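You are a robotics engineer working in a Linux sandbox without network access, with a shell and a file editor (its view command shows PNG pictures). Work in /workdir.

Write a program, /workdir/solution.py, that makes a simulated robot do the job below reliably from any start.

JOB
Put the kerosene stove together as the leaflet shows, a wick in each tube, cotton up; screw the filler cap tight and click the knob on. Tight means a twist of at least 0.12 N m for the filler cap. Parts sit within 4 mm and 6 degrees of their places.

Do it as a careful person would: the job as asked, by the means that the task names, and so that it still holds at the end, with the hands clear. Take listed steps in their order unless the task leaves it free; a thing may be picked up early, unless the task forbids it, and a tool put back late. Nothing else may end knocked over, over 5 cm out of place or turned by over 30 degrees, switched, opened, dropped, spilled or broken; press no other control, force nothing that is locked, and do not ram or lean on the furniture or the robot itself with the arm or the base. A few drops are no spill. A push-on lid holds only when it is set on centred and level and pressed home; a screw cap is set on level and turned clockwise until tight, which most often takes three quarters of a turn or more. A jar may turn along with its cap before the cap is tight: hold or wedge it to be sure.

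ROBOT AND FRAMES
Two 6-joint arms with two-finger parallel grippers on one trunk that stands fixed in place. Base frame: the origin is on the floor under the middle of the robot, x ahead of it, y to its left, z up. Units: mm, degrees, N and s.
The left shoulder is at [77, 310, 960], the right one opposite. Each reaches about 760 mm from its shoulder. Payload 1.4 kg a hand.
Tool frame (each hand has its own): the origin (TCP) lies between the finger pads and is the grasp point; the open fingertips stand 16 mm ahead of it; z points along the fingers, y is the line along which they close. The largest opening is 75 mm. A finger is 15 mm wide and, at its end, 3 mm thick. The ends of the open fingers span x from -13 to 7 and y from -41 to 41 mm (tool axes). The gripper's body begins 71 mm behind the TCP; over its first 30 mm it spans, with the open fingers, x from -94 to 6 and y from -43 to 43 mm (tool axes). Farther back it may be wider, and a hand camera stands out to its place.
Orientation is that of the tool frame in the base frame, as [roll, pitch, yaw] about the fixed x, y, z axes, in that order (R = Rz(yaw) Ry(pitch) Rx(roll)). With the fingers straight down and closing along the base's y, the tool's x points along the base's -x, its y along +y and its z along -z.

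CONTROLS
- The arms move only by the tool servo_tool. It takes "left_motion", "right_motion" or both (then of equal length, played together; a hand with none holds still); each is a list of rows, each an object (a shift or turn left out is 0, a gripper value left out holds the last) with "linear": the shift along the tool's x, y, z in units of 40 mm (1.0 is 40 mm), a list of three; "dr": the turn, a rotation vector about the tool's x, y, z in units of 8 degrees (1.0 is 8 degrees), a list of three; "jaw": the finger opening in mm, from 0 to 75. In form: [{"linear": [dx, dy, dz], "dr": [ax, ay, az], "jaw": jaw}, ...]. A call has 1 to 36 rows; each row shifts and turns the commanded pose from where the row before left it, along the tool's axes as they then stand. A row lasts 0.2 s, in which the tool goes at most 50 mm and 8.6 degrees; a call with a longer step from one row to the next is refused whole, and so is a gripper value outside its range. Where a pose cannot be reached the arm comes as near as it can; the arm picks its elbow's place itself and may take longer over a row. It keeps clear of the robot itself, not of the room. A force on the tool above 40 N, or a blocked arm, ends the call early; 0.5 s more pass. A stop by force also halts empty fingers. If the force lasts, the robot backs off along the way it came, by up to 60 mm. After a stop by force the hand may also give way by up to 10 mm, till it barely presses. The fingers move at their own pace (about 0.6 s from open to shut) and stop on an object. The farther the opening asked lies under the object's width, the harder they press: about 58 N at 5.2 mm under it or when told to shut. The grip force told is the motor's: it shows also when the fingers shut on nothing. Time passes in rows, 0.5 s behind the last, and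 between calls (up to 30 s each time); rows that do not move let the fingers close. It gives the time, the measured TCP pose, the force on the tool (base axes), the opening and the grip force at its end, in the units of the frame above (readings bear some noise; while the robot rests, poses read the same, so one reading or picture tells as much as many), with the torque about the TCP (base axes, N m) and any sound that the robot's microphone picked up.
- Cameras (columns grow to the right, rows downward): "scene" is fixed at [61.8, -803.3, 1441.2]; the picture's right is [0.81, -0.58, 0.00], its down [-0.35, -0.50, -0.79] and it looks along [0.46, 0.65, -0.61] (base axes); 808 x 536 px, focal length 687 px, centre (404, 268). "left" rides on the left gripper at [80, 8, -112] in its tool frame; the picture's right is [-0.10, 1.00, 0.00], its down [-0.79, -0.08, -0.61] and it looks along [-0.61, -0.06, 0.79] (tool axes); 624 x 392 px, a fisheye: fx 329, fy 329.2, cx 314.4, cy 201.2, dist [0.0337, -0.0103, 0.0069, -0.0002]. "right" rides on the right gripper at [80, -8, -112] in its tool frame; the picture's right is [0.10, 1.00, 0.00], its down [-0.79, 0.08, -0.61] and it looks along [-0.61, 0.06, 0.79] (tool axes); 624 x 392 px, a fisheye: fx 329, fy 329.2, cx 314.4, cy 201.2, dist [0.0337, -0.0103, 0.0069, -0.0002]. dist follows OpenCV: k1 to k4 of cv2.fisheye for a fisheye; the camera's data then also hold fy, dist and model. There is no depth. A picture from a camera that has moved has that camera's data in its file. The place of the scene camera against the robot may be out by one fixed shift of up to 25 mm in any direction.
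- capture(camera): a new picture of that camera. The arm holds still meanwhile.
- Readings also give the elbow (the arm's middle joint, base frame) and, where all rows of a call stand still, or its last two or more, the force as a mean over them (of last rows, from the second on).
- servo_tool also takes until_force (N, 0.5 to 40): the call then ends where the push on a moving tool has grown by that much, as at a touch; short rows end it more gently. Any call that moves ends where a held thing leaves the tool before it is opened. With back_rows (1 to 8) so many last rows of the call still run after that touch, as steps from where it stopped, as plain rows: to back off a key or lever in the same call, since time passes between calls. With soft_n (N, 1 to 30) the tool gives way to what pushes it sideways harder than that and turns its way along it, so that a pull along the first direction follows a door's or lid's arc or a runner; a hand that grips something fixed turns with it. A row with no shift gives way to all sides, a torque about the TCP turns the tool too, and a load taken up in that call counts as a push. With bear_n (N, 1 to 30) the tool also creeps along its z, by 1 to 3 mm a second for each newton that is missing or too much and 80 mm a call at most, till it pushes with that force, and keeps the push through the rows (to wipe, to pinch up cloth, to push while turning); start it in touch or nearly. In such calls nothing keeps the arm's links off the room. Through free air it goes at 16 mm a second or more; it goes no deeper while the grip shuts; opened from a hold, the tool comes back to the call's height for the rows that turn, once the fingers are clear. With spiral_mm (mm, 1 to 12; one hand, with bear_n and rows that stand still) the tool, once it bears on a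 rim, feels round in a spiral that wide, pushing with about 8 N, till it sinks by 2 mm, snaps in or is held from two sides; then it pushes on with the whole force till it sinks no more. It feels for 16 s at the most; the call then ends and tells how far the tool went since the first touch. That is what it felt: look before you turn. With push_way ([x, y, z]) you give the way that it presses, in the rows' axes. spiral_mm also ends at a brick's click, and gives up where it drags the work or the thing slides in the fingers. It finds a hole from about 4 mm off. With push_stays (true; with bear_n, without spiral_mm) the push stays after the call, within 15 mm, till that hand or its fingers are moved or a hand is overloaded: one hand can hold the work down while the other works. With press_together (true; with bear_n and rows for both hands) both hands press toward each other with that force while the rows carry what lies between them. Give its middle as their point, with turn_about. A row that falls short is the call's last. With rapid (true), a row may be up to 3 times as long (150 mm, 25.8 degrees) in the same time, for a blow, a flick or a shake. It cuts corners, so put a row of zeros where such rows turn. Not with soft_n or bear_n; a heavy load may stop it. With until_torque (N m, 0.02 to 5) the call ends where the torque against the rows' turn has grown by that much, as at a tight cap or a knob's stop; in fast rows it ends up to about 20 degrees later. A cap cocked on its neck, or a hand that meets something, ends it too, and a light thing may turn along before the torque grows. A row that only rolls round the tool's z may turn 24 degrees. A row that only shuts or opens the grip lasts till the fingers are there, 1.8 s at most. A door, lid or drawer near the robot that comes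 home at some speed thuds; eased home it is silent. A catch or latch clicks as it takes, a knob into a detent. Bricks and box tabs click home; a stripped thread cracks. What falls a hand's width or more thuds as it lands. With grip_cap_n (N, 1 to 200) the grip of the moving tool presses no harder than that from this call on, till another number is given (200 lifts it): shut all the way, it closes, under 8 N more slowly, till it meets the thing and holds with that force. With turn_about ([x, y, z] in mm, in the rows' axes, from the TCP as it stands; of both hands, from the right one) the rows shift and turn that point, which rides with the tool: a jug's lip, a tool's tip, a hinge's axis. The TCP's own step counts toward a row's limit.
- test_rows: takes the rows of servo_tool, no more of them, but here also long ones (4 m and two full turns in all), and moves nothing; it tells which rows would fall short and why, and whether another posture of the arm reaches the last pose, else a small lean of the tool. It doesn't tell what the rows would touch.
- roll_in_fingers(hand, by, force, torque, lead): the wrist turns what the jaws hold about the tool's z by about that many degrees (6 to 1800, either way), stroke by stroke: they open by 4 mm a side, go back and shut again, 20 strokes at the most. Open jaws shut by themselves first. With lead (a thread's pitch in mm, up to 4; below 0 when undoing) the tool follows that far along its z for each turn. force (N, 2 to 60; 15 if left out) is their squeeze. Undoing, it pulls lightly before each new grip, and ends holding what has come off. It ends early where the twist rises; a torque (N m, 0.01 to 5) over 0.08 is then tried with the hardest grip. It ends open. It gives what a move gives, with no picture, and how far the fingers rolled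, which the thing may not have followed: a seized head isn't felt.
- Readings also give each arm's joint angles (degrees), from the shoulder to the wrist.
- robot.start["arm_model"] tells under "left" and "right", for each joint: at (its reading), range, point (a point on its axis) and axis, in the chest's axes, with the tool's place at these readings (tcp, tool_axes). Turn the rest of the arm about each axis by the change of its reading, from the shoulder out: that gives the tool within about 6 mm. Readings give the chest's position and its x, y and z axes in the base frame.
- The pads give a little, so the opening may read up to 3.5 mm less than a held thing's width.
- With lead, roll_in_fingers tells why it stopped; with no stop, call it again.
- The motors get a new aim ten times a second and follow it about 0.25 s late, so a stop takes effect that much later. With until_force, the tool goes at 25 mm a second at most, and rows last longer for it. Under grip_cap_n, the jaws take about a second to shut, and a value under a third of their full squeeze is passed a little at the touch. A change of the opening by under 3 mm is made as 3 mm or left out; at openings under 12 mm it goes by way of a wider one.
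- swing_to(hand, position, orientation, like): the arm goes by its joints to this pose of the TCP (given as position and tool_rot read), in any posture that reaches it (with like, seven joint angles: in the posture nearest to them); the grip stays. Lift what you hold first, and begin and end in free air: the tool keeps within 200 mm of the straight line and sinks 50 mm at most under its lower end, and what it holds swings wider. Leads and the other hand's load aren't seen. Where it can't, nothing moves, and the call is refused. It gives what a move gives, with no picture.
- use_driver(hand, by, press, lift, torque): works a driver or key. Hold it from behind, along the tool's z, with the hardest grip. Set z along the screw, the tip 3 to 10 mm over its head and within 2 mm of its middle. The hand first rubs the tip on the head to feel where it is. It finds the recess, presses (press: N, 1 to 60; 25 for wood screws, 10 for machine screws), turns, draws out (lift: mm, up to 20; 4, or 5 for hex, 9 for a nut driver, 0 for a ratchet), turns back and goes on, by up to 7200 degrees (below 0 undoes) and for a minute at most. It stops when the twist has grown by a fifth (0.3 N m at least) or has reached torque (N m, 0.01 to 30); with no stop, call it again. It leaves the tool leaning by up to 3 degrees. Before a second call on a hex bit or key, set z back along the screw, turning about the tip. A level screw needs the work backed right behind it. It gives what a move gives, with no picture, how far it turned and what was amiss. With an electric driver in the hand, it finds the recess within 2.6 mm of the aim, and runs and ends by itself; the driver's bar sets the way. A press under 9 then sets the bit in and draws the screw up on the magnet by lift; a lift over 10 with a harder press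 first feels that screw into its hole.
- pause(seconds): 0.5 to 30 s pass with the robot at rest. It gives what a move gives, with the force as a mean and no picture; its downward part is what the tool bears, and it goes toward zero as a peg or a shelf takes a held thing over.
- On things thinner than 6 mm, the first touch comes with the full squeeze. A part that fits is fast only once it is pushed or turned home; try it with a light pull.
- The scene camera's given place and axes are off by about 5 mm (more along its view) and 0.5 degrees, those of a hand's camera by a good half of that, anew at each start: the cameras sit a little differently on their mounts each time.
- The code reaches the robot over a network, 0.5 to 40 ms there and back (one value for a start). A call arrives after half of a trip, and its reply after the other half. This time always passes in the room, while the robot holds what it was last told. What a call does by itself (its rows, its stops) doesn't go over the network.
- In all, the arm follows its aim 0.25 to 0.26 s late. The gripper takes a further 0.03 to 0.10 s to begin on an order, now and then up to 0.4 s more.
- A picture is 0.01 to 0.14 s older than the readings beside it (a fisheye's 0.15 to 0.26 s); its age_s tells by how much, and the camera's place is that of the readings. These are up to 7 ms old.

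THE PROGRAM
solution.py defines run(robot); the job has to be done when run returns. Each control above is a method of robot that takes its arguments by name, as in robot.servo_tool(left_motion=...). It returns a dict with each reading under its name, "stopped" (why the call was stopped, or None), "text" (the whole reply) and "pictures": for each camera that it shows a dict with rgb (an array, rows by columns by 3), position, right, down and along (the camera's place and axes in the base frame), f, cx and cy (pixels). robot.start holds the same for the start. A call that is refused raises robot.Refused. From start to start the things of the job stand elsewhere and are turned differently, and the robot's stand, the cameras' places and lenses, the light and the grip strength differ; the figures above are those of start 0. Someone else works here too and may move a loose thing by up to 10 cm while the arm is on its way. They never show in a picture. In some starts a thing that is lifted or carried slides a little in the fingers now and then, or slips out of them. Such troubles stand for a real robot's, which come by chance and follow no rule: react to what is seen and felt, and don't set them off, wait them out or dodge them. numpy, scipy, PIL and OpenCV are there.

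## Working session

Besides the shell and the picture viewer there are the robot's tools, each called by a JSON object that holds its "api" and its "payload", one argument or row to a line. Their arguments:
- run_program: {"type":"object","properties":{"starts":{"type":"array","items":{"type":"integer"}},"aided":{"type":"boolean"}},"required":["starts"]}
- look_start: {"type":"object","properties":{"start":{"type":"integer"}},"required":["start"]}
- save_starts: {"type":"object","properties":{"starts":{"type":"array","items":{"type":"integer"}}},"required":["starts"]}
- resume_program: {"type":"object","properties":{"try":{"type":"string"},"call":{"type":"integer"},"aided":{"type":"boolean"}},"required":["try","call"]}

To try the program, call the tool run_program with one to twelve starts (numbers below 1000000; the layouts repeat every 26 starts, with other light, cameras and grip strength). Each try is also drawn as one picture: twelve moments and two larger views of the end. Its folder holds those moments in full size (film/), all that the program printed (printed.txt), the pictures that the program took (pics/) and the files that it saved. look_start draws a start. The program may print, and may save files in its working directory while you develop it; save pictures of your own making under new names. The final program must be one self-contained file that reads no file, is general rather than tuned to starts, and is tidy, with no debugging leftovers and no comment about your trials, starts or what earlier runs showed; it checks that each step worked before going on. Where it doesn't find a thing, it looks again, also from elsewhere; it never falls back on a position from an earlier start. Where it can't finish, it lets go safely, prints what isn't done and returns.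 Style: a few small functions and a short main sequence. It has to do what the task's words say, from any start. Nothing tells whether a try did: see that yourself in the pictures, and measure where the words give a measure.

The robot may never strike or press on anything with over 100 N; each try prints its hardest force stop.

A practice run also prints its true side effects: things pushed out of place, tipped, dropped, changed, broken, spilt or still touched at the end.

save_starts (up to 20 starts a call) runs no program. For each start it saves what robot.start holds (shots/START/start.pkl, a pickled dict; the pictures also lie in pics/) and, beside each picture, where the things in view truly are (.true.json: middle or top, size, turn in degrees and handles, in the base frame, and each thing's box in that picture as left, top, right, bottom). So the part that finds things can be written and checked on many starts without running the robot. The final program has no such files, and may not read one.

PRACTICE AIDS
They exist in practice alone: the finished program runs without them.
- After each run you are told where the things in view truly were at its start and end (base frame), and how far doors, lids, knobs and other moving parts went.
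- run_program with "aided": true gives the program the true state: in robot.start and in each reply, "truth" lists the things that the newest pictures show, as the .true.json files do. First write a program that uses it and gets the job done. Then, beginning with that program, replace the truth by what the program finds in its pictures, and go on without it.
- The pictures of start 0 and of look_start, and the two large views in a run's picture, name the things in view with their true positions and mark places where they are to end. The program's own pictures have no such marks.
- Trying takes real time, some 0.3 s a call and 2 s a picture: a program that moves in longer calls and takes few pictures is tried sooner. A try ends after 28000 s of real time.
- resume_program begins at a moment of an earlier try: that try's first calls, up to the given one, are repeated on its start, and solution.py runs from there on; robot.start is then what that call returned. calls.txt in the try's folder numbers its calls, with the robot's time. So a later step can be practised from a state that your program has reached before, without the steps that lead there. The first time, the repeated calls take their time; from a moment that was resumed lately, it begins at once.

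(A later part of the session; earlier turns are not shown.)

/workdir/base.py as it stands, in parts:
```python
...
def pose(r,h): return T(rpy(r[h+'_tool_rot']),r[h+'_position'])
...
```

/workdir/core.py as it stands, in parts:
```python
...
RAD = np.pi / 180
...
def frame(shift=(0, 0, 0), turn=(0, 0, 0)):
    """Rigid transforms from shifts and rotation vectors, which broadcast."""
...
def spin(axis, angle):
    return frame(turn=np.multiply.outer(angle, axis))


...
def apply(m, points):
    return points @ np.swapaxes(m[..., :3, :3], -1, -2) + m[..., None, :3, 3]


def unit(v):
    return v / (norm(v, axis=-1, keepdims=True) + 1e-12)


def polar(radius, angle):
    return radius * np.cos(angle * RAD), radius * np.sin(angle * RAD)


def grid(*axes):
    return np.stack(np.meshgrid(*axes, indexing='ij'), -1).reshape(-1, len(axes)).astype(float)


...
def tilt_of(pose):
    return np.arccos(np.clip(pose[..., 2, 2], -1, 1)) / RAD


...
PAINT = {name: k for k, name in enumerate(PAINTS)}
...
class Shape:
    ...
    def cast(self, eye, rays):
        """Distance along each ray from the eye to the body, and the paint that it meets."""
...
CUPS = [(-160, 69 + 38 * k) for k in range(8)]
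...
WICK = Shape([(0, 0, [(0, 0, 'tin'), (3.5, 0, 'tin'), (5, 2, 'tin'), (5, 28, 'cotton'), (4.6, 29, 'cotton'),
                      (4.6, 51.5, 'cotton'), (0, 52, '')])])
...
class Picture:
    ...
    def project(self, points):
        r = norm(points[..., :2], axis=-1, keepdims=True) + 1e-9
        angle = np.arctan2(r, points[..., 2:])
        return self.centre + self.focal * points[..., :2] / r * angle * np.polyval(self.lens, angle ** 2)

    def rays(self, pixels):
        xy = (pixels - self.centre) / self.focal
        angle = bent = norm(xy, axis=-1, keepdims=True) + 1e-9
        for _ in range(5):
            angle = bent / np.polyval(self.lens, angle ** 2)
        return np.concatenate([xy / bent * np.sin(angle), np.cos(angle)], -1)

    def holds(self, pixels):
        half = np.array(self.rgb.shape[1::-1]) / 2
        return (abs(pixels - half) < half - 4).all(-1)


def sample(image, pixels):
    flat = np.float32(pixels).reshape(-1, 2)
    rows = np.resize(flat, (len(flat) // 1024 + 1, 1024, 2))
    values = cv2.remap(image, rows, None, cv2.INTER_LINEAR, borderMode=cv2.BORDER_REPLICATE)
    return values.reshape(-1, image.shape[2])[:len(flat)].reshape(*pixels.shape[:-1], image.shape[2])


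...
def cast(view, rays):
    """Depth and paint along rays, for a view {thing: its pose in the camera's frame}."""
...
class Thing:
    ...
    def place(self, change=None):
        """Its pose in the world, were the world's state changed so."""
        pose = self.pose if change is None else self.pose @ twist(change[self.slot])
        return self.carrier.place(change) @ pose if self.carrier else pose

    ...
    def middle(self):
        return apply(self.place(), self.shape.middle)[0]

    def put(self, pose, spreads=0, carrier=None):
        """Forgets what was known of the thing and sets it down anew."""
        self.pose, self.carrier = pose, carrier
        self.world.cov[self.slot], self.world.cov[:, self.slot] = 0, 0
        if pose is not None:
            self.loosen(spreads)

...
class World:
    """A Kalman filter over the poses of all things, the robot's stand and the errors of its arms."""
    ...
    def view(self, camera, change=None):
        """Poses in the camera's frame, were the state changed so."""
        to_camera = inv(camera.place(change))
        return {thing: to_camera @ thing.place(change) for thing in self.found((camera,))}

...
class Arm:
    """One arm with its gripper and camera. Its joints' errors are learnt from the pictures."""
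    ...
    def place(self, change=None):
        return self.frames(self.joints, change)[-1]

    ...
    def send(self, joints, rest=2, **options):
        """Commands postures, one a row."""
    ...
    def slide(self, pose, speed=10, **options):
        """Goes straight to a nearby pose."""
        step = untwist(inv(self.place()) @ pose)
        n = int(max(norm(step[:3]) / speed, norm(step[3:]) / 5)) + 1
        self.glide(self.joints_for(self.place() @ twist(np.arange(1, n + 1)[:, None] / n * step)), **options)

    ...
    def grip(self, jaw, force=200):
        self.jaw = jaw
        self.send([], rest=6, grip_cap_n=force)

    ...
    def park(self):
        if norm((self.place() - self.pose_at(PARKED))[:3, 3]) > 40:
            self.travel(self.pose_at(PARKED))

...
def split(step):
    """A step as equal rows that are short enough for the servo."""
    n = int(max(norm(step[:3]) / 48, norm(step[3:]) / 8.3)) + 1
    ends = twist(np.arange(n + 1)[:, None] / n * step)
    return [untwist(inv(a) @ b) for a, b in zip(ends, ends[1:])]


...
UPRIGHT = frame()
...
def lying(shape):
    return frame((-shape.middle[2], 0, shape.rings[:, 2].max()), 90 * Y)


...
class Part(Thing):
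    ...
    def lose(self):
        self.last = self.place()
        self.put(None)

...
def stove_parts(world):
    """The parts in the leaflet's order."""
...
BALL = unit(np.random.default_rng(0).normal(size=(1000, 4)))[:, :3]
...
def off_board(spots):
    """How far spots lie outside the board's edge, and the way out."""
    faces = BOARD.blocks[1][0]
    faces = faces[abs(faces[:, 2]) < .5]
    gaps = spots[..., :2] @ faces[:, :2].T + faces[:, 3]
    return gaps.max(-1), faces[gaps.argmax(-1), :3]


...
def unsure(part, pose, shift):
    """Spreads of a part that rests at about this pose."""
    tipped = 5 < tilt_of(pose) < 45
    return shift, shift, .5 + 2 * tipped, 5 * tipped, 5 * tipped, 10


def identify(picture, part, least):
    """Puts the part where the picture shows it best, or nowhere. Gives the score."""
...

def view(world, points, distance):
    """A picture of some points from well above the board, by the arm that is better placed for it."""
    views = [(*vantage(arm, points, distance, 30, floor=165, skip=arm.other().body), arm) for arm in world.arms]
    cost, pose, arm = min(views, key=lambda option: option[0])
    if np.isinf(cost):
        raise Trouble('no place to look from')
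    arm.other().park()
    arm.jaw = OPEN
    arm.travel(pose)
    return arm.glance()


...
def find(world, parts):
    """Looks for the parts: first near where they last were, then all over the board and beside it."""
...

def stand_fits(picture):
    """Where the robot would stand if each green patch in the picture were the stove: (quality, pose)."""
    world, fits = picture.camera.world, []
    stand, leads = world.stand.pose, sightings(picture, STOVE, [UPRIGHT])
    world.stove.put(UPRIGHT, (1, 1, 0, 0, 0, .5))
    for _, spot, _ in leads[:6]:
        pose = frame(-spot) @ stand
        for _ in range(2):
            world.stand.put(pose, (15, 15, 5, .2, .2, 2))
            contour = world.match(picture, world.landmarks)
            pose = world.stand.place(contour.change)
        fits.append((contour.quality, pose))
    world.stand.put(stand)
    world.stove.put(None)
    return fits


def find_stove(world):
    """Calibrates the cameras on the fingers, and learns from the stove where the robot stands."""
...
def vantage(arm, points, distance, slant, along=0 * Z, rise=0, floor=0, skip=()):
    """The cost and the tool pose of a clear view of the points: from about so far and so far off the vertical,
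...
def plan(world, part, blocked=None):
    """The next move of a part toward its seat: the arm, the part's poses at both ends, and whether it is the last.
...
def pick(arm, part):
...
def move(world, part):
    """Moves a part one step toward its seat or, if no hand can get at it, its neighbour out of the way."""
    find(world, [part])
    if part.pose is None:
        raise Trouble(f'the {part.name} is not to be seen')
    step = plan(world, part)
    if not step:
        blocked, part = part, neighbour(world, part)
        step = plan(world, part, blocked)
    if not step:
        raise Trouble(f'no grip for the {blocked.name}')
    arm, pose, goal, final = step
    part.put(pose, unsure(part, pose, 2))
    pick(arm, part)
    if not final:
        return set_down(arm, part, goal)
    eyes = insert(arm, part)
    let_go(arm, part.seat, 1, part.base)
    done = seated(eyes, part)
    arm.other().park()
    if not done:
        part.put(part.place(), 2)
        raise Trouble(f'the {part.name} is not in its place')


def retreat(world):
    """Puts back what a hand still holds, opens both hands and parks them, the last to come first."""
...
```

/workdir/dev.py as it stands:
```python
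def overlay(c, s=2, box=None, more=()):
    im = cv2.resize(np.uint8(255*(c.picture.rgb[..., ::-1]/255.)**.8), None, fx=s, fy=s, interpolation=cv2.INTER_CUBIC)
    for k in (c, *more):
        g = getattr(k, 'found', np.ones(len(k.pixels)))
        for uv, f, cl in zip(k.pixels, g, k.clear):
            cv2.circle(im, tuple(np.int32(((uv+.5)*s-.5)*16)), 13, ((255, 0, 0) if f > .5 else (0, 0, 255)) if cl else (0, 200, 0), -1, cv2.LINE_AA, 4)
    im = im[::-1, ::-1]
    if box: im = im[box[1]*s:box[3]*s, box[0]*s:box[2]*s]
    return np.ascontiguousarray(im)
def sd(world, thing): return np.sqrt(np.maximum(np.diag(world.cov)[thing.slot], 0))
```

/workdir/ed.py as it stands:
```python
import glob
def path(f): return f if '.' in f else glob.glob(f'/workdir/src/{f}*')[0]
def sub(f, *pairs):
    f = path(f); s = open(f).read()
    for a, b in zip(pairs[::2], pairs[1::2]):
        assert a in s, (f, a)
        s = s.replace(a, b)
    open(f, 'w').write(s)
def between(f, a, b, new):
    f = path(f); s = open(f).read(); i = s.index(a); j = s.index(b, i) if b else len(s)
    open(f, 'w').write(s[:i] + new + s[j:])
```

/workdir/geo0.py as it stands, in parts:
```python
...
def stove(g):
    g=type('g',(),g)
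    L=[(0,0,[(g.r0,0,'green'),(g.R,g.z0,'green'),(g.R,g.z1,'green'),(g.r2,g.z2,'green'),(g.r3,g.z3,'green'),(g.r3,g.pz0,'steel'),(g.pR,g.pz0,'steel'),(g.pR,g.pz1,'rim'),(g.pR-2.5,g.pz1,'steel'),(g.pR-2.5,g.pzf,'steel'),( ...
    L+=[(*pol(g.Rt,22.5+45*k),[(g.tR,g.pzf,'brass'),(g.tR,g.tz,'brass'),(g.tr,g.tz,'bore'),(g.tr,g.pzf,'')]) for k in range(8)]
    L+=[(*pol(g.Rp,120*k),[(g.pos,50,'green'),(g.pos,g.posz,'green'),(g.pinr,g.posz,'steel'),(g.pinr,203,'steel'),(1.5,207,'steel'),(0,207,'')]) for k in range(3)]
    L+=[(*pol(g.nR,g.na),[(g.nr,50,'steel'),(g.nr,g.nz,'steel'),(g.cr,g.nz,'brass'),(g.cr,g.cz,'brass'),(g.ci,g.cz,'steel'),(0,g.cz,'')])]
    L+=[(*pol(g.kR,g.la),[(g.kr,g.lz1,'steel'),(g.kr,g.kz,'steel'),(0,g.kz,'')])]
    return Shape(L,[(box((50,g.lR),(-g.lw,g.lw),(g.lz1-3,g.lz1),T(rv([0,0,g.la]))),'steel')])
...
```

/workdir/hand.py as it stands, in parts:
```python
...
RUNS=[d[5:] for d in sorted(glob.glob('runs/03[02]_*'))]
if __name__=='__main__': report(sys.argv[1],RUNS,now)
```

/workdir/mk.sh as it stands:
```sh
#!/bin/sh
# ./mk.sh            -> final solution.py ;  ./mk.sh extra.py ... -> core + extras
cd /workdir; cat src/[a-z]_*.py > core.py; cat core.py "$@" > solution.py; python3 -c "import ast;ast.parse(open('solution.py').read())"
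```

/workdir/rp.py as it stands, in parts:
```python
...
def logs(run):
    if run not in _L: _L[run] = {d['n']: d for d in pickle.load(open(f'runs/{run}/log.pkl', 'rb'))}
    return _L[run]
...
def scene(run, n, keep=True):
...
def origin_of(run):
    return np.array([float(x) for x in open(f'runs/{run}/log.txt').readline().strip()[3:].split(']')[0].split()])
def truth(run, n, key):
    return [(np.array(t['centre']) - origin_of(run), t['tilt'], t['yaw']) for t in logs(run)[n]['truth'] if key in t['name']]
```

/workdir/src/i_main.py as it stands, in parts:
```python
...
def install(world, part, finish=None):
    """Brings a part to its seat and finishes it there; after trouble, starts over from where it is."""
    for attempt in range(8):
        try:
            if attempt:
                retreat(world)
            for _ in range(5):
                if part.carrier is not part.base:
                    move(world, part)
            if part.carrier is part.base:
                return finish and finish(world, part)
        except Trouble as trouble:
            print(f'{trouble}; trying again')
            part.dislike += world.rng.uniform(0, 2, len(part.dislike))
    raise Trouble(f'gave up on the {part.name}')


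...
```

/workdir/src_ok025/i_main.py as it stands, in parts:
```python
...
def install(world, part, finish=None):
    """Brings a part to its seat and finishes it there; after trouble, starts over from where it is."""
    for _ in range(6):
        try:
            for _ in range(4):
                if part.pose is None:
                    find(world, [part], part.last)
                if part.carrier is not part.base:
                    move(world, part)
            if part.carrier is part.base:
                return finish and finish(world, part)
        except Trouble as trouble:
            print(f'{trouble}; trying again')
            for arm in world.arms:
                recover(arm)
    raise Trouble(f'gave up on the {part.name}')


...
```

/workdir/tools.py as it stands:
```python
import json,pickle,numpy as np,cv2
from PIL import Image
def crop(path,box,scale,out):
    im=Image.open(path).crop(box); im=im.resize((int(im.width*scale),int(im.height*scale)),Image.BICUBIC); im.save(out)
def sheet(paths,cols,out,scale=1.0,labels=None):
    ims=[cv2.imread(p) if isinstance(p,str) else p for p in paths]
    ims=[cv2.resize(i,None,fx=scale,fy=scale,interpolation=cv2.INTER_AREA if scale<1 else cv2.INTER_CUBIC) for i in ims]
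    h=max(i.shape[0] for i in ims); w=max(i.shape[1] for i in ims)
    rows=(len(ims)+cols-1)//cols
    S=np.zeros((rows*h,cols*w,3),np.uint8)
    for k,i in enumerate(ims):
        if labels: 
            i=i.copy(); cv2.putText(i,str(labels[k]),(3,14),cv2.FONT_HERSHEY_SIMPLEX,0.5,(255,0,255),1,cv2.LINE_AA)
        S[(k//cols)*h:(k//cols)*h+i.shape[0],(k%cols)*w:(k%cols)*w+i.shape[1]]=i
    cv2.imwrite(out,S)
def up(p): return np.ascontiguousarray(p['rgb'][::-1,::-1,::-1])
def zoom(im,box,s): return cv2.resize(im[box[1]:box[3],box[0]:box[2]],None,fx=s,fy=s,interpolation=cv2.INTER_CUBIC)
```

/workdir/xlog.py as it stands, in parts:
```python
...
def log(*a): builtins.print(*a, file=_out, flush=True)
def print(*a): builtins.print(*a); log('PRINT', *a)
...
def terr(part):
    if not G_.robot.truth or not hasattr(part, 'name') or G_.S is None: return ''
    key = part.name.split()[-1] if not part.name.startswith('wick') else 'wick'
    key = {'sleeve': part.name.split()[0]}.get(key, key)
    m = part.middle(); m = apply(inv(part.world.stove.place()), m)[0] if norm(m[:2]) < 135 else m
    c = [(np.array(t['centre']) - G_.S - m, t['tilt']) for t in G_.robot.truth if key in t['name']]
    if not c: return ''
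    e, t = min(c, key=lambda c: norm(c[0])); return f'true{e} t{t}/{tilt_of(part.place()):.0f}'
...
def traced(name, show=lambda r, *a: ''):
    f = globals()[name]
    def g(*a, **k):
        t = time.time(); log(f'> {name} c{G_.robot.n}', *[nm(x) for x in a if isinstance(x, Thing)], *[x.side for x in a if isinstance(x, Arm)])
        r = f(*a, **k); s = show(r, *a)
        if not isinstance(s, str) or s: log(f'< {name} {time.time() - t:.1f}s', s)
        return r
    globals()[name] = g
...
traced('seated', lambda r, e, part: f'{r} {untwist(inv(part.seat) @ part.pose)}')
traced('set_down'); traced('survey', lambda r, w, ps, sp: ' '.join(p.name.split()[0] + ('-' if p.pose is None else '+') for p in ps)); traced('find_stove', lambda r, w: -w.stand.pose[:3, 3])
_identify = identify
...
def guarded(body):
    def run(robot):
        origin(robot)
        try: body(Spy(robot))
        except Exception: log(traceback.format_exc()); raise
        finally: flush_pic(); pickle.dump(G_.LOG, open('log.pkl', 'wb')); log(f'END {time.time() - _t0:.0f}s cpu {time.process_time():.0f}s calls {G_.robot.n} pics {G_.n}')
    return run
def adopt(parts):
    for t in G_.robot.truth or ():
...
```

View /workdir/v/a.png

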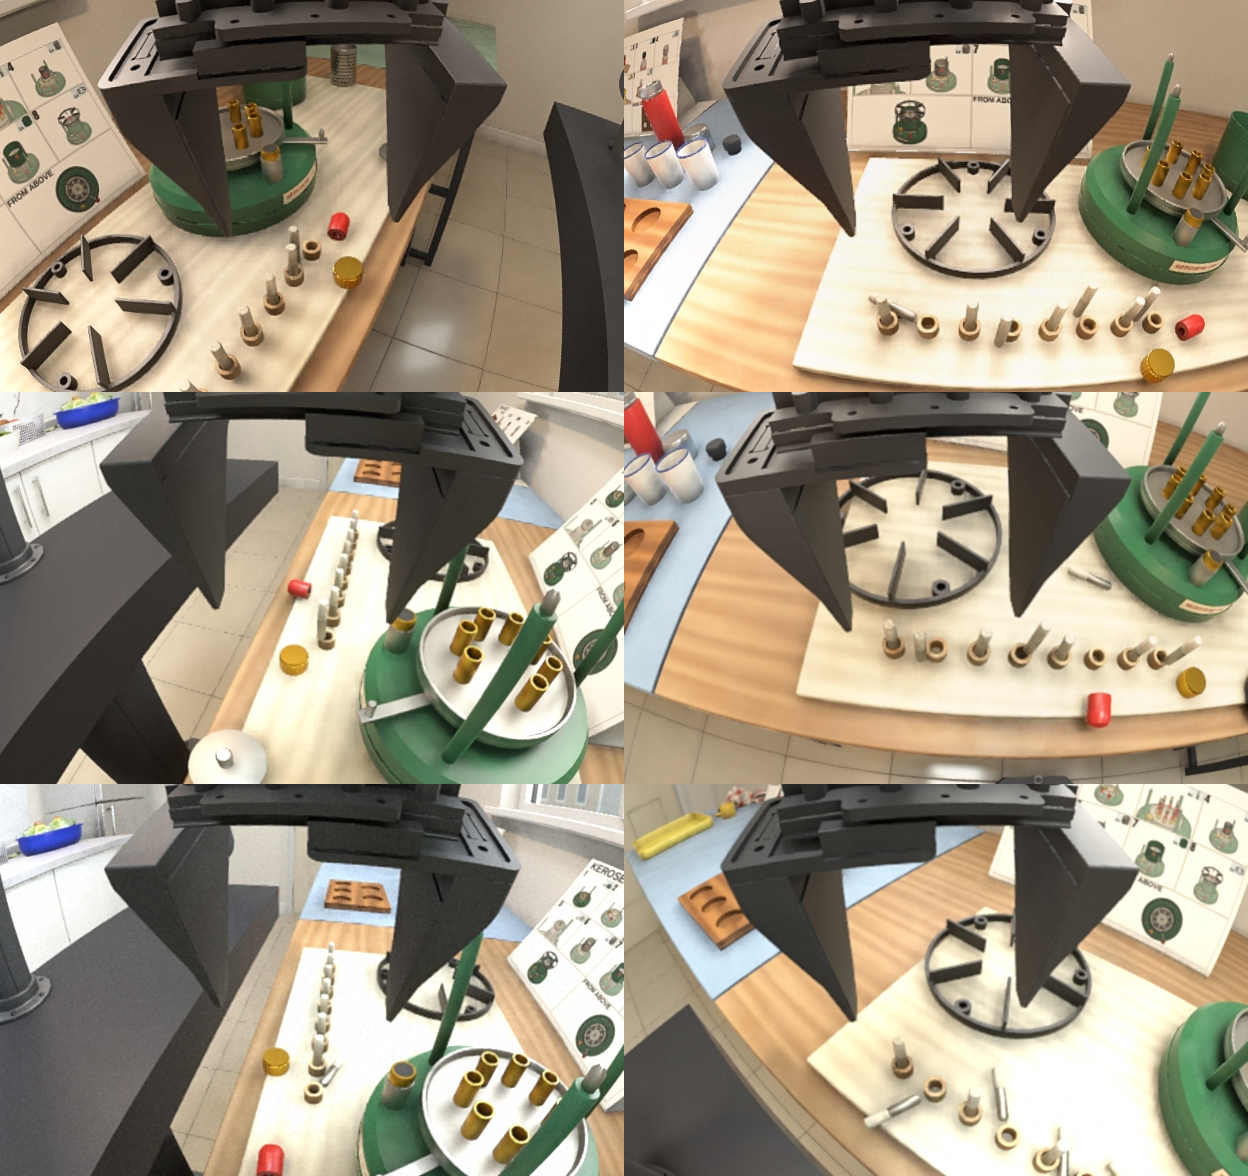

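```bash
cd /workdir && export OMP_NUM_THREADS=1; cat > t47.py <<'E'
from rp import *
import core
def cases():
    for run in ('033_start130','033_start131','033_start136'):
        for l in open(f'runs/{run}/log.txt'):
            if l.startswith('DATA'): yield run,int(l.split()[1]),'wick '+l.split()[3], np.array([float(x) for x in l.split('[')[1].split(']')[0].split()])
def setup(run,n,key,spot):
    pic,w,P=scene(run,n); p=P[key]; p.put(None); p.last=frame(spot+30*Z)
    T=[t for t in truth(run,n,'wick') if norm(t[0][:2]-CUPS,axis=1).min()>4]
    # earlier drops become known things
    final=[t for t in truth(run,max(logs(run)),'wick')]
    k=int(key[-1]); old=[t for t in T if k>1 and any(norm(t[0]-o[0])<3 for o in truth(run,n-3 if n%2 else n-4,'wick') if norm(o[0][:2]-CUPS,axis=1).min()>4 and o[0][2]<41 and (o[0][2]<30 or run!='x')) and norm(t[0][:2]-spot[:2])>28]
    for t,q in zip(old,[P[f'wick {j}'] for j in range(1,k,2)]): q.put(frame(t[0],t[2]*Z)@spin(Y,t[1])@frame(-WICK.middle))
    return pic,w,p,[t for t in T if not any(t is o for o in old)]
if __name__=='__main__':
    for run,n,key,spot in list(cases())[int(sys.argv[1])::2]:
        pic,w,p,T=setup(run,n,key,spot)
        if len(sys.argv)>2: p.rests=(lying(WICK),UPRIGHT)
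        t0=time.time(); v=identify(pic,p,.3)
        if p.pose is None: print(run[-3:],n,'none',T); continue
        e=min(T,key=lambda t:norm(t[0]-p.middle()),default=None)
        print(run[-3:],n,f'{v:.2f}',p.middle().round(),f't{tilt_of(p.pose):.0f} y{np.arctan2(p.pose[1,2],p.pose[0,2])/RAD:.0f}','true',e,'OK' if e and norm(e[0]-p.middle())<8 else 'BAD',f'{time.time()-t0:.0f}s',flush=True)
E
(python3 t47.py 0 u > f1.txt & python3 t47.py 1 u > f2.txt; wait); sort -k1,1n -k2,2n f1.txt f2.txt | sed 's/array//; s/  */ /g'
```

```text
130 9 0.53 [-159. 42. 5.] t90 y32 true (([-150., 86., 26.]), 0, -89.0) BAD 1s
130 10 0.70 [-165. 74. 56.] t0 y0 true (([-150., 86., 26.]), 0, -89.0) BAD 2s
130 15 0.71 [-150. 160. 56.] t0 y0 true (([-141., 150., 26.]), 0, -90.0) BAD 1s
130 16 0.73 [-153. 140. 56.] t0 y0 true (([-141., 150., 26.]), 0, -90.0) BAD 2s
130 21 0.58 [ 51. 601. -7.] t90 y179 true (([-172., 231., 26.]), 0, -91.0) BAD 1s
130 22 0.48 [ -78. -397. 5.] t90 y-180 true (([-172., 231., 26.]), 0, -91.0) BAD 1s
130 27 0.58 [-33. 507. -7.] t90 y88 true (([-141., 334., 5.]), 90, -23.0) BAD 1s
130 28 0.58 [-226. 602. -7.] t90 y-4 true (([-141., 334., 5.]), 90, -23.0) BAD 1s
131 9 0.72 [-164. 49. 56.] t0 y0 true (([-166., 64., 40.]), 0, -90.0) BAD 1s
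131 10 0.91 [-175. 67. 56.] t0 y0 true (([-166., 64., 40.]), 0, -90.0) BAD 1s
131 15 0.44 [-70. 135. 5.] t90 y83 true (([-65., 134., 5.]), 90, 158.0) OK 1s
131 16 0.71 [ 23. 38. 101.] t0 y0 true (([-65., 134., 5.]), 90, 158.0) BAD 1s
131 21 0.84 [-151. 230. 26.] t0 y0 true (([-157., 215., 40.]), 0, -90.0) BAD 1s
131 22 0.52 [-67. 134. 5.] t90 y-113 true (([-157., 215., 40.]), 0, -90.0) BAD 1s
131 27 0.63 [-170. 287. 56.] t0 y0 true (([-166., 310., 26.]), 0, -90.0) BAD 1s
131 28 0.57 [-38. 10. 101.] t0 y0 true (([-166., 310., 26.]), 0, -90.0) BAD 2s
136 9 0.65 [-159. 84. 56.] t0 y0 true (([-142., 106., 5.]), 90, -23.0) BAD 1s
136 10 0.56 [-45. 597. -7.] t90 y176 true (([-142., 106., 5.]), 90, -23.0) BAD 1s
136 15 0.55 [ 78. 603. -7.] t90 y-0 true (([-147., 172., 5.]), 90, 117.0) BAD 1s
136 16 0.58 [-168. 167. 5.] t90 y-146 true (([-147., 172., 5.]), 90, 117.0) BAD 1s
136 21 0.55 [-155. 236. 56.] t0 y0 true (([-128., 248., 5.]), 90, -51.0) BAD 1s
136 22 0.52 [121. 602. -7.] t90 y-3 true (([-128., 248., 5.]), 90, -51.0) BAD 1s
136 27 0.51 [-177. 305. 56.] t0 y0 true (([-199., 313., 5.]), 90, -112.0) BAD 1s
136 28 0.52 [-199. 314. 5.] t90 y-22 true (([-199., 313., 5.]), 90, -112.0) OK 2s
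```

```bash
cd /workdir && export OMP_NUM_THREADS=1; cat > t48.py <<'E'
from t47 import *
def unexplained(picture):
    """Strength and doubled direction of the edges that no known thing accounts for."""
    world = picture.camera.world
    coarse = grid(*[np.arange(.5, n, 2) for n in picture.rgb.shape[:2]])[:, ::-1]
    paint = cast(world.view(picture.camera), picture.rays(coarse))[1].reshape(picture.rgb.shape[0] // 2, -1)
    free = np.max([cv2.erode(np.float32(paint == PAINT[name]), None) for name in ('board', 'wood')], 0)
    free = cv2.resize(free, picture.rgb.shape[1::-1])
    down, right = np.gradient(cv2.GaussianBlur(picture.hue[..., 2], (0, 0), .8))
    slope = right + 1j * down
    edge = free * slope ** 2 / (abs(slope) ** 2 + EPS ** 2)
    return np.float32(np.dstack([edge.real, edge.imag, free]))
def rods(pics, poses):
    tot = 0
    for picture in pics:
        layers = unexplained(picture)
        axis = apply(inv(picture.camera.place()) @ poses, np.outer(np.linspace(3, 49, 8), Z))
        px = picture.project(axis); n = unit(px[:, -1] - px[:, 0])[:, ::-1] * (1, -1)
        w = 4.3 * picture.focal[0] / norm(axis, axis=2, keepdims=True) * n[:, None]
        d2 = np.c_[n[:, 0] ** 2 - n[:, 1] ** 2, 2 * n[:, 0] * n[:, 1]][:, None]
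        fl = []
        for s in (-1, 1):
            v = sample(layers, px + s * w); v = v * picture.holds(px)[..., None]
            fl.append(((v[..., :2] * d2).sum(2) + HID * (1 - v[..., 2])).mean(1))
        tot = tot + np.min(fl, 0) + .5 * np.max(fl, 0)
    return tot / len(pics)
EPS, HID = float(sys.argv[1]), float(sys.argv[2])
C = list(cases()); ims=[]
for (run, n, key, spot), (_, m, _, _) in zip(C[::2], C[1::2]):
    A = [setup(run, k, key, spot) for k in (n, m)]; pics = [a[0] for a in A]; T = A[1][3]; t0 = time.time()
    spots = spot + grid(*[np.arange(-110, 111, 2.5)] * 2, [0])
    kinds = [frame(), frame(14 * Z), *spin(Z, np.arange(0, 180, 12)) @ lying(WICK)]
    S = np.array([rods(pics, frame(spots) @ k) for k in kinds]); S[1, norm(spots[:, None, :2] - CUPS, axis=2).min(1) > 11] = 0
    k, j = np.unravel_index(S.argmax(), S.shape); P = frame(spots[j]) @ kinds[k]; mid = apply(P, WICK.middle)[0]
    far = S[:, norm(spots - spots[j], axis=1) > 30].max()
    e = min(T, key=lambda t: norm(t[0] - mid), default=None)
    print(run[-3:], n, f'{S.max():.2f} next {far:.2f}', mid.round(), f't{tilt_of(P):.0f} y{np.arctan2(P[1,2],P[0,2])/RAD:.0f}', 'true', *e, 'OK' if norm(e[0] - mid) < 8 else 'BAD', f'{time.time()-t0:.0f}s', flush=True)
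E
(python3 t48.py .025 .15 > f1.txt & python3 t48.py .015 .25 > f2.txt; wait); cat f1.txt f2.txt | sed 's/array//; s/  */ /g'
```

```text
130 9 0.80 next 0.63 [-150. 87. 26.] t0 y0 true [-150. 86. 26.] 0 -89.0 OK 4s
130 15 0.99 next 0.63 [-142. 149. 26.] t0 y0 true [-141. 150. 26.] 0 -90.0 OK 3s
130 21 0.68 next 0.64 [-227. 264. 5.] t90 y84 true [-172. 231. 26.] 0 -91.0 BAD 3s
130 27 0.67 next 0.64 [-145. 336. 5.] t90 y60 true [-141. 334. 5.] 90 -23.0 OK 2s
131 9 0.70 next 0.50 [-166. 63. 40.] t0 y0 true [-166. 64. 40.] 0 -90.0 OK 4s
131 15 1.07 next 0.65 [-68. 134. 5.] t90 y72 true [-65. 134. 5.] 90 158.0 OK 3s
131 21 0.66 next 0.64 [-69. 135. 5.] t90 y72 true [-157. 215. 40.] 0 -90.0 BAD 3s
131 27 0.60 next 0.59 [-219. 241. 5.] t90 y96 true [-166. 310. 26.] 0 -90.0 BAD 3s
136 9 0.68 next 0.46 [-147. 85. 5.] t90 y72 true [-142. 106. 5.] 90 -23.0 BAD 4s
136 15 0.56 next 0.55 [-143. 171. 5.] t90 y24 true [-147. 172. 5.] 90 117.0 OK 4s
136 21 0.97 next 0.56 [-131. 243. 5.] t90 y36 true [-128. 248. 5.] 90 -51.0 OK 3s
136 27 0.77 next 0.59 [-193. 306. 5.] t90 y156 true [-199. 313. 5.] 90 -112.0 BAD 2s
130 9 0.92 next 0.88 [-230. 172. 5.] t90 y84 true [-150. 86. 26.] 0 -89.0 BAD 4s
130 15 1.04 next 0.85 [-142. 149. 26.] t0 y0 true [-141. 150. 26.] 0 -90.0 OK 3s
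130 21 0.86 next 0.86 [-230. 244. 5.] t90 y96 true [-172. 231. 26.] 0 -91.0 BAD 3s
130 27 0.84 next 0.81 [-230. 383. 5.] t90 y84 true [-141. 334. 5.] 90 -23.0 BAD 2s
131 9 0.78 next 0.71 [-166. 63. 40.] t0 y0 true [-166. 64. 40.] 0 -90.0 OK 4s
131 15 1.15 next 0.82 [-68. 134. 5.] t90 y72 true [-65. 134. 5.] 90 158.0 OK 3s
131 21 0.81 next 0.77 [-71. 137. 5.] t90 y60 true [-157. 215. 40.] 0 -90.0 BAD 3s
131 27 0.86 next 0.80 [-224. 251. 5.] t90 y84 true [-166. 310. 26.] 0 -90.0 BAD 3s
136 9 0.80 next 0.66 [-147. 85. 5.] t90 y72 true [-142. 106. 5.] 90 -23.0 BAD 4s
136 15 0.69 next 0.66 [-138. 106. 5.] t90 y60 true [-147. 172. 5.] 90 117.0 BAD 4s
136 21 1.05 next 0.78 [-131. 243. 5.] t90 y36 true [-128. 248. 5.] 90 -51.0 OK 3s
136 27 0.95 next 0.77 [-193. 306. 5.] t90 y156 true [-199. 313. 5.] 90 -112.0 BAD 2s
```

```bash
cd /workdir && export OMP_NUM_THREADS=1; cat > t49.py <<'E'
from t47 import *
ims=[]
for run,ns,k in (('033_start130',(27,28),0),('033_start131',(15,16,22,28),0),('033_start136',(10,16,21,22,27,28),None)):
    for n in ns:
        pic,w,P=scene(run,n)
        for c,t,y in [t for t in truth(run,n,'wick') if t[1]>45]:
            pose=frame(c,(y+90)*Z); g=grid(np.arange(-40,40,.4),np.arange(-14,14,.4),[0])
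            px=pic.project(apply(inv(pic.camera.place())@pose,g)).reshape(200,70,2)
            if not pic.holds(px).all(): continue
            im=np.uint8(sample(pic.rgb,px)[...,::-1]).copy()
            h=sample(pic.hue,px)[:,25:45]; a,b=h[40:95].mean((0,1)),h[105:160].mean((0,1))
            cv2.putText(im,f'{100*(a[2]-b[2]):.0f} {100*(a[1]-b[1]):.0f}',(2,12),0,.42,(0,0,255)); ims.append(im)
print(len(ims)); ims+= [0*ims[0]]*(-len(ims)%12)
cv2.imwrite('v/a.png',cv2.resize(np.vstack([np.hstack(ims[k:k+12]) for k in range(0,len(ims),12)]),None,fx=1.4,fy=1.4))
E
python3 t49.py
```

```text
17
```

View /workdir/v/a.png

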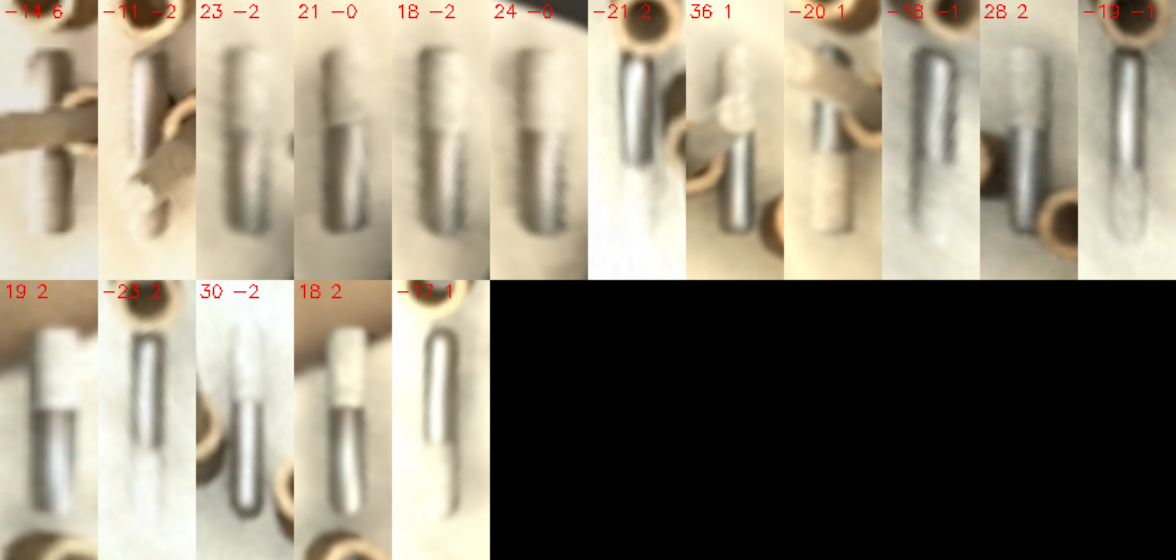

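```bash
cd /workdir && export OMP_NUM_THREADS=1 && python3 - <<'E'
from ed import *
sub('f_find', "def view(world, points, distance):", "def view(world, points, distance, along=0 * Z):",
"vantage(arm, points, distance, 30, floor=165", "vantage(arm, points, distance, 30, along, floor=165",
"def stand_fits(", '''def flanks(picture, poses):
    """How well a wick shows at each pose, by edges that no known thing accounts for, and by its darker tin end."""
    coarse = grid(*[np.arange(.5, n, 2) for n in picture.rgb.shape[:2]])[:, ::-1]
    paint = cast(picture.camera.world.view(picture.camera), picture.rays(coarse))[1]
    bare = np.float32(paint == PAINT['board']).reshape(picture.rgb.shape[0] // 2, -1)
    bare, light = cv2.resize(cv2.erode(bare, None), picture.rgb.shape[1::-1]), picture.hue[..., 2]
    down, right = np.gradient(cv2.GaussianBlur(light, (0, 0), .8))
    edge = bare * (right + 1j * down) ** 2 / (right ** 2 + down ** 2 + .025 ** 2)
    layers = np.float32(np.dstack([edge.real, edge.imag, .15 * (1 - bare), cv2.blur(light, (5, 5))]))
    axis = apply(inv(picture.camera.place()) @ poses, np.outer(np.linspace(3, 49, 8), Z))
    pixels = picture.project(axis)
    across = unit(pixels[:, -1:] - pixels[:, :1])[..., ::-1] * (1, -1)
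    step, (x, y) = 4.3 * picture.focal * across / norm(axis, axis=2, keepdims=True), np.moveaxis(across, 2, 0)
    match = np.stack([x * x - y * y, 2 * x * y, 1 + 0 * x], 2) * picture.holds(pixels)[..., None]
    sides = [(sample(layers, pixels + k * step)[..., :3] * match).sum(2) @ np.repeat((.16, .09), 4) for k in (1, -1)]
    contrast = sample(layers, pixels)[..., 3] @ np.repeat((-.25, .25), 4)
    return np.min(sides, 0) + .5 * np.max(sides, 0) + np.clip(contrast, -.2, .1)


def find_wick(world, wick):
    """Looks from three sides for a dropped wick: lying or standing on the board, or standing on a cup.

    One that was lost over the stove is felt for in its tube."""
    spot = wick.last[:3, 3] * (1, 1, 0)
    if norm(spot) < 60:
        return wick.put(world.stove.place() @ wick.seat, 1)
    spots = spot + grid(*[np.arange(-130, 130, 2.5)] * 2, [0])
    spots = spots[off_board(spots)[0] < 0]
    rims = spots[norm(spots[:, None, :2] - CUPS, axis=2).min(1) < 11] + 14 * Z
    rests = np.r_[[UPRIGHT], spin(Z, np.arange(0, 360, 15)) @ lying(WICK)]
    poses = np.r_[frame(rims), (frame(spots)[:, None] @ rests).reshape(-1, 4, 4)]
    value = sum(flanks(view(world, spot + 90 * BALL[:60] * (1, 1, .2), 280, np.r_[polar(2, angle), 0]), poses)
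                for angle in (-50, 0, 50)) / 3
    if value.max() > .45:
        wick.put(poses[value.argmax()], 1)


def stand_fits(''')
sub('h_move', "    find(world, [part])\n", "    if part.pose is None:\n        find_wick(world, part) if part.shape is WICK else find(world, [part])\n")
sub('xlog.py', "traced('set_down');", "traced('find_wick', lambda r, w, p: 'none' if p.pose is None else f'{p.middle()} {p.pose[:3, 2]} {terr(p)}'); traced('set_down');")
E
cat > x12.py <<'E'
def body(robot):
    world = World(); world.stand.put(frame((-450, 0, -752)))
    world.arms = [Arm(robot, world, side) for side in ('left', 'right')]
    cap, knob, wicks, *rest = stove_parts(world); rng = np.random.default_rng(int(robot.start['left_position'][1]))
    find_stove(world)
    for wick, cup in zip(wicks, CUPS): wick.put(frame((*cup, 0)), .3)
    adopt([cap, knob, *rest]); find(world, [cap, knob, *rest])
    for w in wicks[1:7]:
        arm, pose, goal, final = plan(world, w); w.put(pose, unsure(w, pose, 2)); pick(arm, w)
        arm.slide(frame((*polar(rng.uniform(3, 14), rng.uniform(0, 360)), -5)) @ arm.place() @ spin(Y, rng.uniform(-7, 7)))
        arm.grip(30); arm.load = None; w.lose(); arm.send([], rest=8); arm.park()
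        try: install(world, w); log('RESULT ok')
        except Trouble as e: log('RESULT', e); retreat(world)
    retreat(world)
run = guarded(body)
E
sed -i 's/for attempt in range(8):/for attempt in range(ATTEMPTS):/; s/^# -* the job$/&\n\nATTEMPTS = 8/' src/i_main.py; echo "ATTEMPTS = 4" >> x12.py; head -8 src/i_main.py; ./mk.sh dev.py xlog.py x12.py
```

```text
# ---------------------------------------------------------------- the job

ATTEMPTS = 8

def tighten(world, cap):
    """Runs the cap down in a grip that slips before the stove turns, then pulls it tight in a hard one."""
    arm, angle = plan_strokes(world, cap)
    approach(arm, cap)
```

{"api": "run_program", "payload": {
  "starts": [131,136,140],
  "aided": true
}}

```text
start 131: the program ran to its end; ended at 2200 s after 795 calls; force stops 0; side effects: stove wick2 on the floor; picture: runs/034_start131/film.png
truly, at the start (base frame, mm): stove wick middle [325.0, 355.0, 778.0], turned -90.0 degrees; stove wick middle [325.0, 317.0, 778.0], turned -90.0 degrees; stove wick middle [325.0, 279.0, 778.0], turned -90.0 degrees; stove wick middle [325.0, 241.0, 778.0], turned -90.0 degrees; stove wick middle [325.0, 203.0, 778.0], turned -90.0 degrees; stove wick middle [325.0, 165.0, 778.0], turned -90.0 degrees; stove wick middle [325.0, 127.0, 778.0], turned -90.0 degrees; stove wick middle [325.0, 89.0, 778.0], turned -90.0 degrees; inner burner sleeve middle [470.0, -387.0, 796.0], turned -61.0 degrees; outer burner sleeve middle [302.0, -267.0, 800.0], turned 145.0 degrees; heat shield middle [519.0, -216.0, 808.0], turned 8.0 degrees; flame spreader middle [273.0, -78.0, 766.0], turned 5.0 degrees; pan support middle [470.0, 357.0, 765.0], turned -4.0 degrees; filler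 cap middle [297.0, 50.0, 761.0], turned 55.0 degrees; lever knob middle [272.0, 163.0, 763.0], turned -6.0 degrees; stove tank middle [483.0, 20.0, 855.0], turned -90.0 degrees
truly, at the end (base frame, mm): stove wick middle [325.0, 355.0, 778.0], turned -90.0 degrees; stove wick middle [448.0, 36.0, 853.0], turned -110.0 degrees; stove wick middle [141.0, 249.0, 5.0], turned -37.0 degrees; stove wick middle [500.0, -17.0, 853.0], turned 127.0 degrees; stove wick middle [501.0, 57.0, 853.0], turned 166.0 degrees; stove wick middle [323.0, 124.0, 778.0], turned -124.0 degrees; stove wick middle [325.0, 89.0, 778.0], turned -90.0 degrees; inner burner sleeve middle [470.0, -387.0, 796.0], turned -61.0 degrees; outer burner sleeve middle [302.0, -267.0, 800.0], turned 145.0 degrees; heat shield middle [519.0, -216.0, 808.0], turned 8.0 degrees; flame spreader middle [394.0, -200.0, 766.0], turned 31.0 degrees; pan support middle [470.0, 357.0, 765.0], turned -4.0 degrees; filler cap middle [290.0, -116.0, 761.0], turned 75.0 degrees; lever knob middle [380.0, -373.0, 763.0], turned -8.0 degrees
the left arm was stopped: out of reach; trying again
the wick 4 is not where it was; trying again
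no grip for the wick 5; trying again
no grip for the wick 5; trying again
no grip for the wick 5; trying again
no grip for the wick 5; trying again
no grip for the wick 6; trying again
no grip for the wick 6; trying again
no grip for the wick 6; trying again
no grip for the wick 6; trying again

start 136: the program ran to its end; ended at 1945 s after 697 calls; force stops 0; side effects: none; picture: runs/034_start136/film.png
truly, at the start (base frame, mm): stove wick middle [275.0, 305.0, 778.0], turned -90.0 degrees; stove wick middle [275.0, 267.0, 778.0], turned -90.0 degrees; stove wick middle [275.0, 229.0, 778.0], turned -90.0 degrees; stove wick middle [275.0, 191.0, 778.0], turned -90.0 degrees; stove wick middle [275.0, 153.0, 778.0], turned -90.0 degrees; stove wick middle [275.0, 115.0, 778.0], turned -90.0 degrees; stove wick middle [275.0, 77.0, 778.0], turned -90.0 degrees; stove wick middle [275.0, 39.0, 778.0], turned -90.0 degrees; inner burner sleeve middle [498.0, -418.0, 796.0], turned 84.0 degrees; outer burner sleeve middle [356.0, -341.0, 800.0], turned 176.0 degrees; heat shield middle [506.0, -230.0, 808.0], turned 178.0 degrees; flame spreader middle [243.0, -178.0, 766.0], turned 43.0 degrees; pan support middle [457.0, 293.0, 765.0], turned 85.0 degrees; filler cap middle [229.0, 76.0, 761.0], turned 121.0 degrees; lever knob middle [245.0, -47.0, 763.0], turned -85.0 degrees; stove tank middle [433.0, -30.0, 855.0], turned -90.0 degrees
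truly, at the end (base frame, mm): stove wick middle [275.0, 305.0, 778.0], turned -90.0 degrees; stove wick middle [272.0, 269.0, 778.0], turned -79.0 degrees; stove wick middle [420.0, -66.0, 853.0], turned -118.0 degrees; stove wick middle [420.0, 8.0, 853.0], turned -55.0 degrees; stove wick middle [451.0, -67.0, 853.0], turned -69.0 degrees; stove wick middle [268.0, 128.0, 768.0], turned -90.0 degrees; stove wick middle [295.0, 114.0, 757.0], turned -24.0 degrees; stove wick middle [275.0, 39.0, 778.0], turned -90.0 degrees; inner burner sleeve middle [498.0, -418.0, 796.0], turned 84.0 degrees; outer burner sleeve middle [356.0, -341.0, 800.0], turned 177.0 degrees; heat shield middle [505.0, -229.0, 808.0], turned 179.0 degrees; flame spreader middle [243.0, -178.0, 766.0], turned 43.0 degrees; pan support middle [448.0, 275.0, 765.0], turned 32.0 degrees; filler cap middle [261.0, -282.0, 761.0], turned 143.0 degrees; lever knob middle [281.0, -418.0, 766.0], turned -125.0 degrees
no grip for the wick 2; trying again
no grip for the wick 2; trying again
no grip for the wick 2; trying again
no grip for the wick 2; trying again
the wick 3 is not where it was; trying again
the right arm was stopped: out of reach; trying again
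no grip for the wick 3; trying again
no grip for the wick 3; trying again
the wick 4 cannot be lined up; trying again
the wick 5 is not where it was; trying again
no grip for the wick 7; trying again
no grip for the wick 7; trying again
no grip for the wick 7; trying again
no grip for the wick 7; trying again

start 140: the program crashed; ended at 1350 s after 538 calls; force stops 0; side effects: none; picture: runs/034_start140/film.png
truly, at the start (base frame, mm): stove wick middle [425.0, 205.0, 778.0], turned -90.0 degrees; stove wick middle [425.0, 167.0, 778.0], turned -90.0 degrees; stove wick middle [425.0, 129.0, 778.0], turned -90.0 degrees; stove wick middle [425.0, 91.0, 778.0], turned -90.0 degrees; stove wick middle [425.0, 53.0, 778.0], turned -90.0 degrees; stove wick middle [425.0, 15.0, 778.0], turned -90.0 degrees; stove wick middle [425.0, -23.0, 778.0], turned -90.0 degrees; stove wick middle [425.0, -61.0, 778.0], turned -90.0 degrees; inner burner sleeve middle [531.0, -429.0, 796.0], turned -60.0 degrees; outer burner sleeve middle [410.0, -426.0, 800.0], turned 167.0 degrees; heat shield middle [702.0, -394.0, 808.0], turned -154.0 degrees; flame spreader middle [470.0, -295.0, 766.0], turned -90.0 degrees; pan support middle [590.0, 125.0, 765.0], turned -90.0 degrees; filler cap middle [384.0, -185.0, 761.0], turned -44.0 degrees; lever knob middle [395.0, -266.0, 763.0], turned 180.0 degrees; chai holder middle [480.0, 690.0, 749.0], turned -90.0 degrees
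truly, at the end (base frame, mm): stove wick middle [425.0, 205.0, 778.0], turned -90.0 degrees; stove wick middle [423.0, 165.0, 778.0], turned -88.0 degrees; stove wick middle [423.0, 127.0, 778.0], turned -85.0 degrees; stove wick middle [422.0, 89.0, 778.0], turned -100.0 degrees; stove wick middle [427.0, 51.0, 778.0], turned -95.0 degrees; stove wick middle [453.0, 17.0, 757.0], turned -118.0 degrees; stove wick middle [426.0, -26.0, 778.0], turned -80.0 degrees; stove wick middle [423.0, -58.0, 778.0], turned -80.0 degrees; inner burner sleeve middle [531.0, -429.0, 796.0], turned -60.0 degrees; outer burner sleeve middle [410.0, -426.0, 800.0], turned 167.0 degrees; heat shield middle [702.0, -394.0, 808.0], turned -154.0 degrees; flame spreader middle [435.0, -303.0, 766.0], turned -88.0 degrees; pan support middle [368.0, 16.0, 765.0], turned 38.0 degrees; filler cap middle [536.0, -329.0, 761.0], turned -71.0 degrees; lever knob middle [462.0, -514.0, 767.0], turned -151.0 degrees; cream work board middle [540.0, -130.0, 753.0], turned -90.0 degrees
the pan support is not where it was; trying again
the grip on the wick 3 failed; trying again
the wick 3 is not where it was; trying again
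the grip on the wick 3 failed; trying again
the right arm was stopped: stopped in row 36 (right hand): the held thing left the tool; the commanded pose is now the measured one; trying again
Traceback (most recent call last):
  File "solution.py", line 1581, in run
    try: body(Spy(robot))
         ~~~~^^^^^^^^^^^^
  File "solution.py", line 1599, in body
    arm, pose, goal, final = plan(world, w); w.put(pose, unsure(w, pose, 2)); pick(arm, w)
                                                                              ~~~~^^^^^^^^
  File "solution.py", line 1555, in g
    r = f(*a, **k); s = show(r, *a)
  File "solution.py", line 1244, in pick
    leave(arm, part, f'the grip on the {part.name} failed')
    ~~~~~^^^^^^^^^^^^^^^^^^^^^^^^^^^^^^^^^^^^^^^^^^^^^^^^^^
  File "solution.py", line 1236, in leave
    raise Trouble(why)
<run_path>.Trouble: the grip on the wick 4 failed
```

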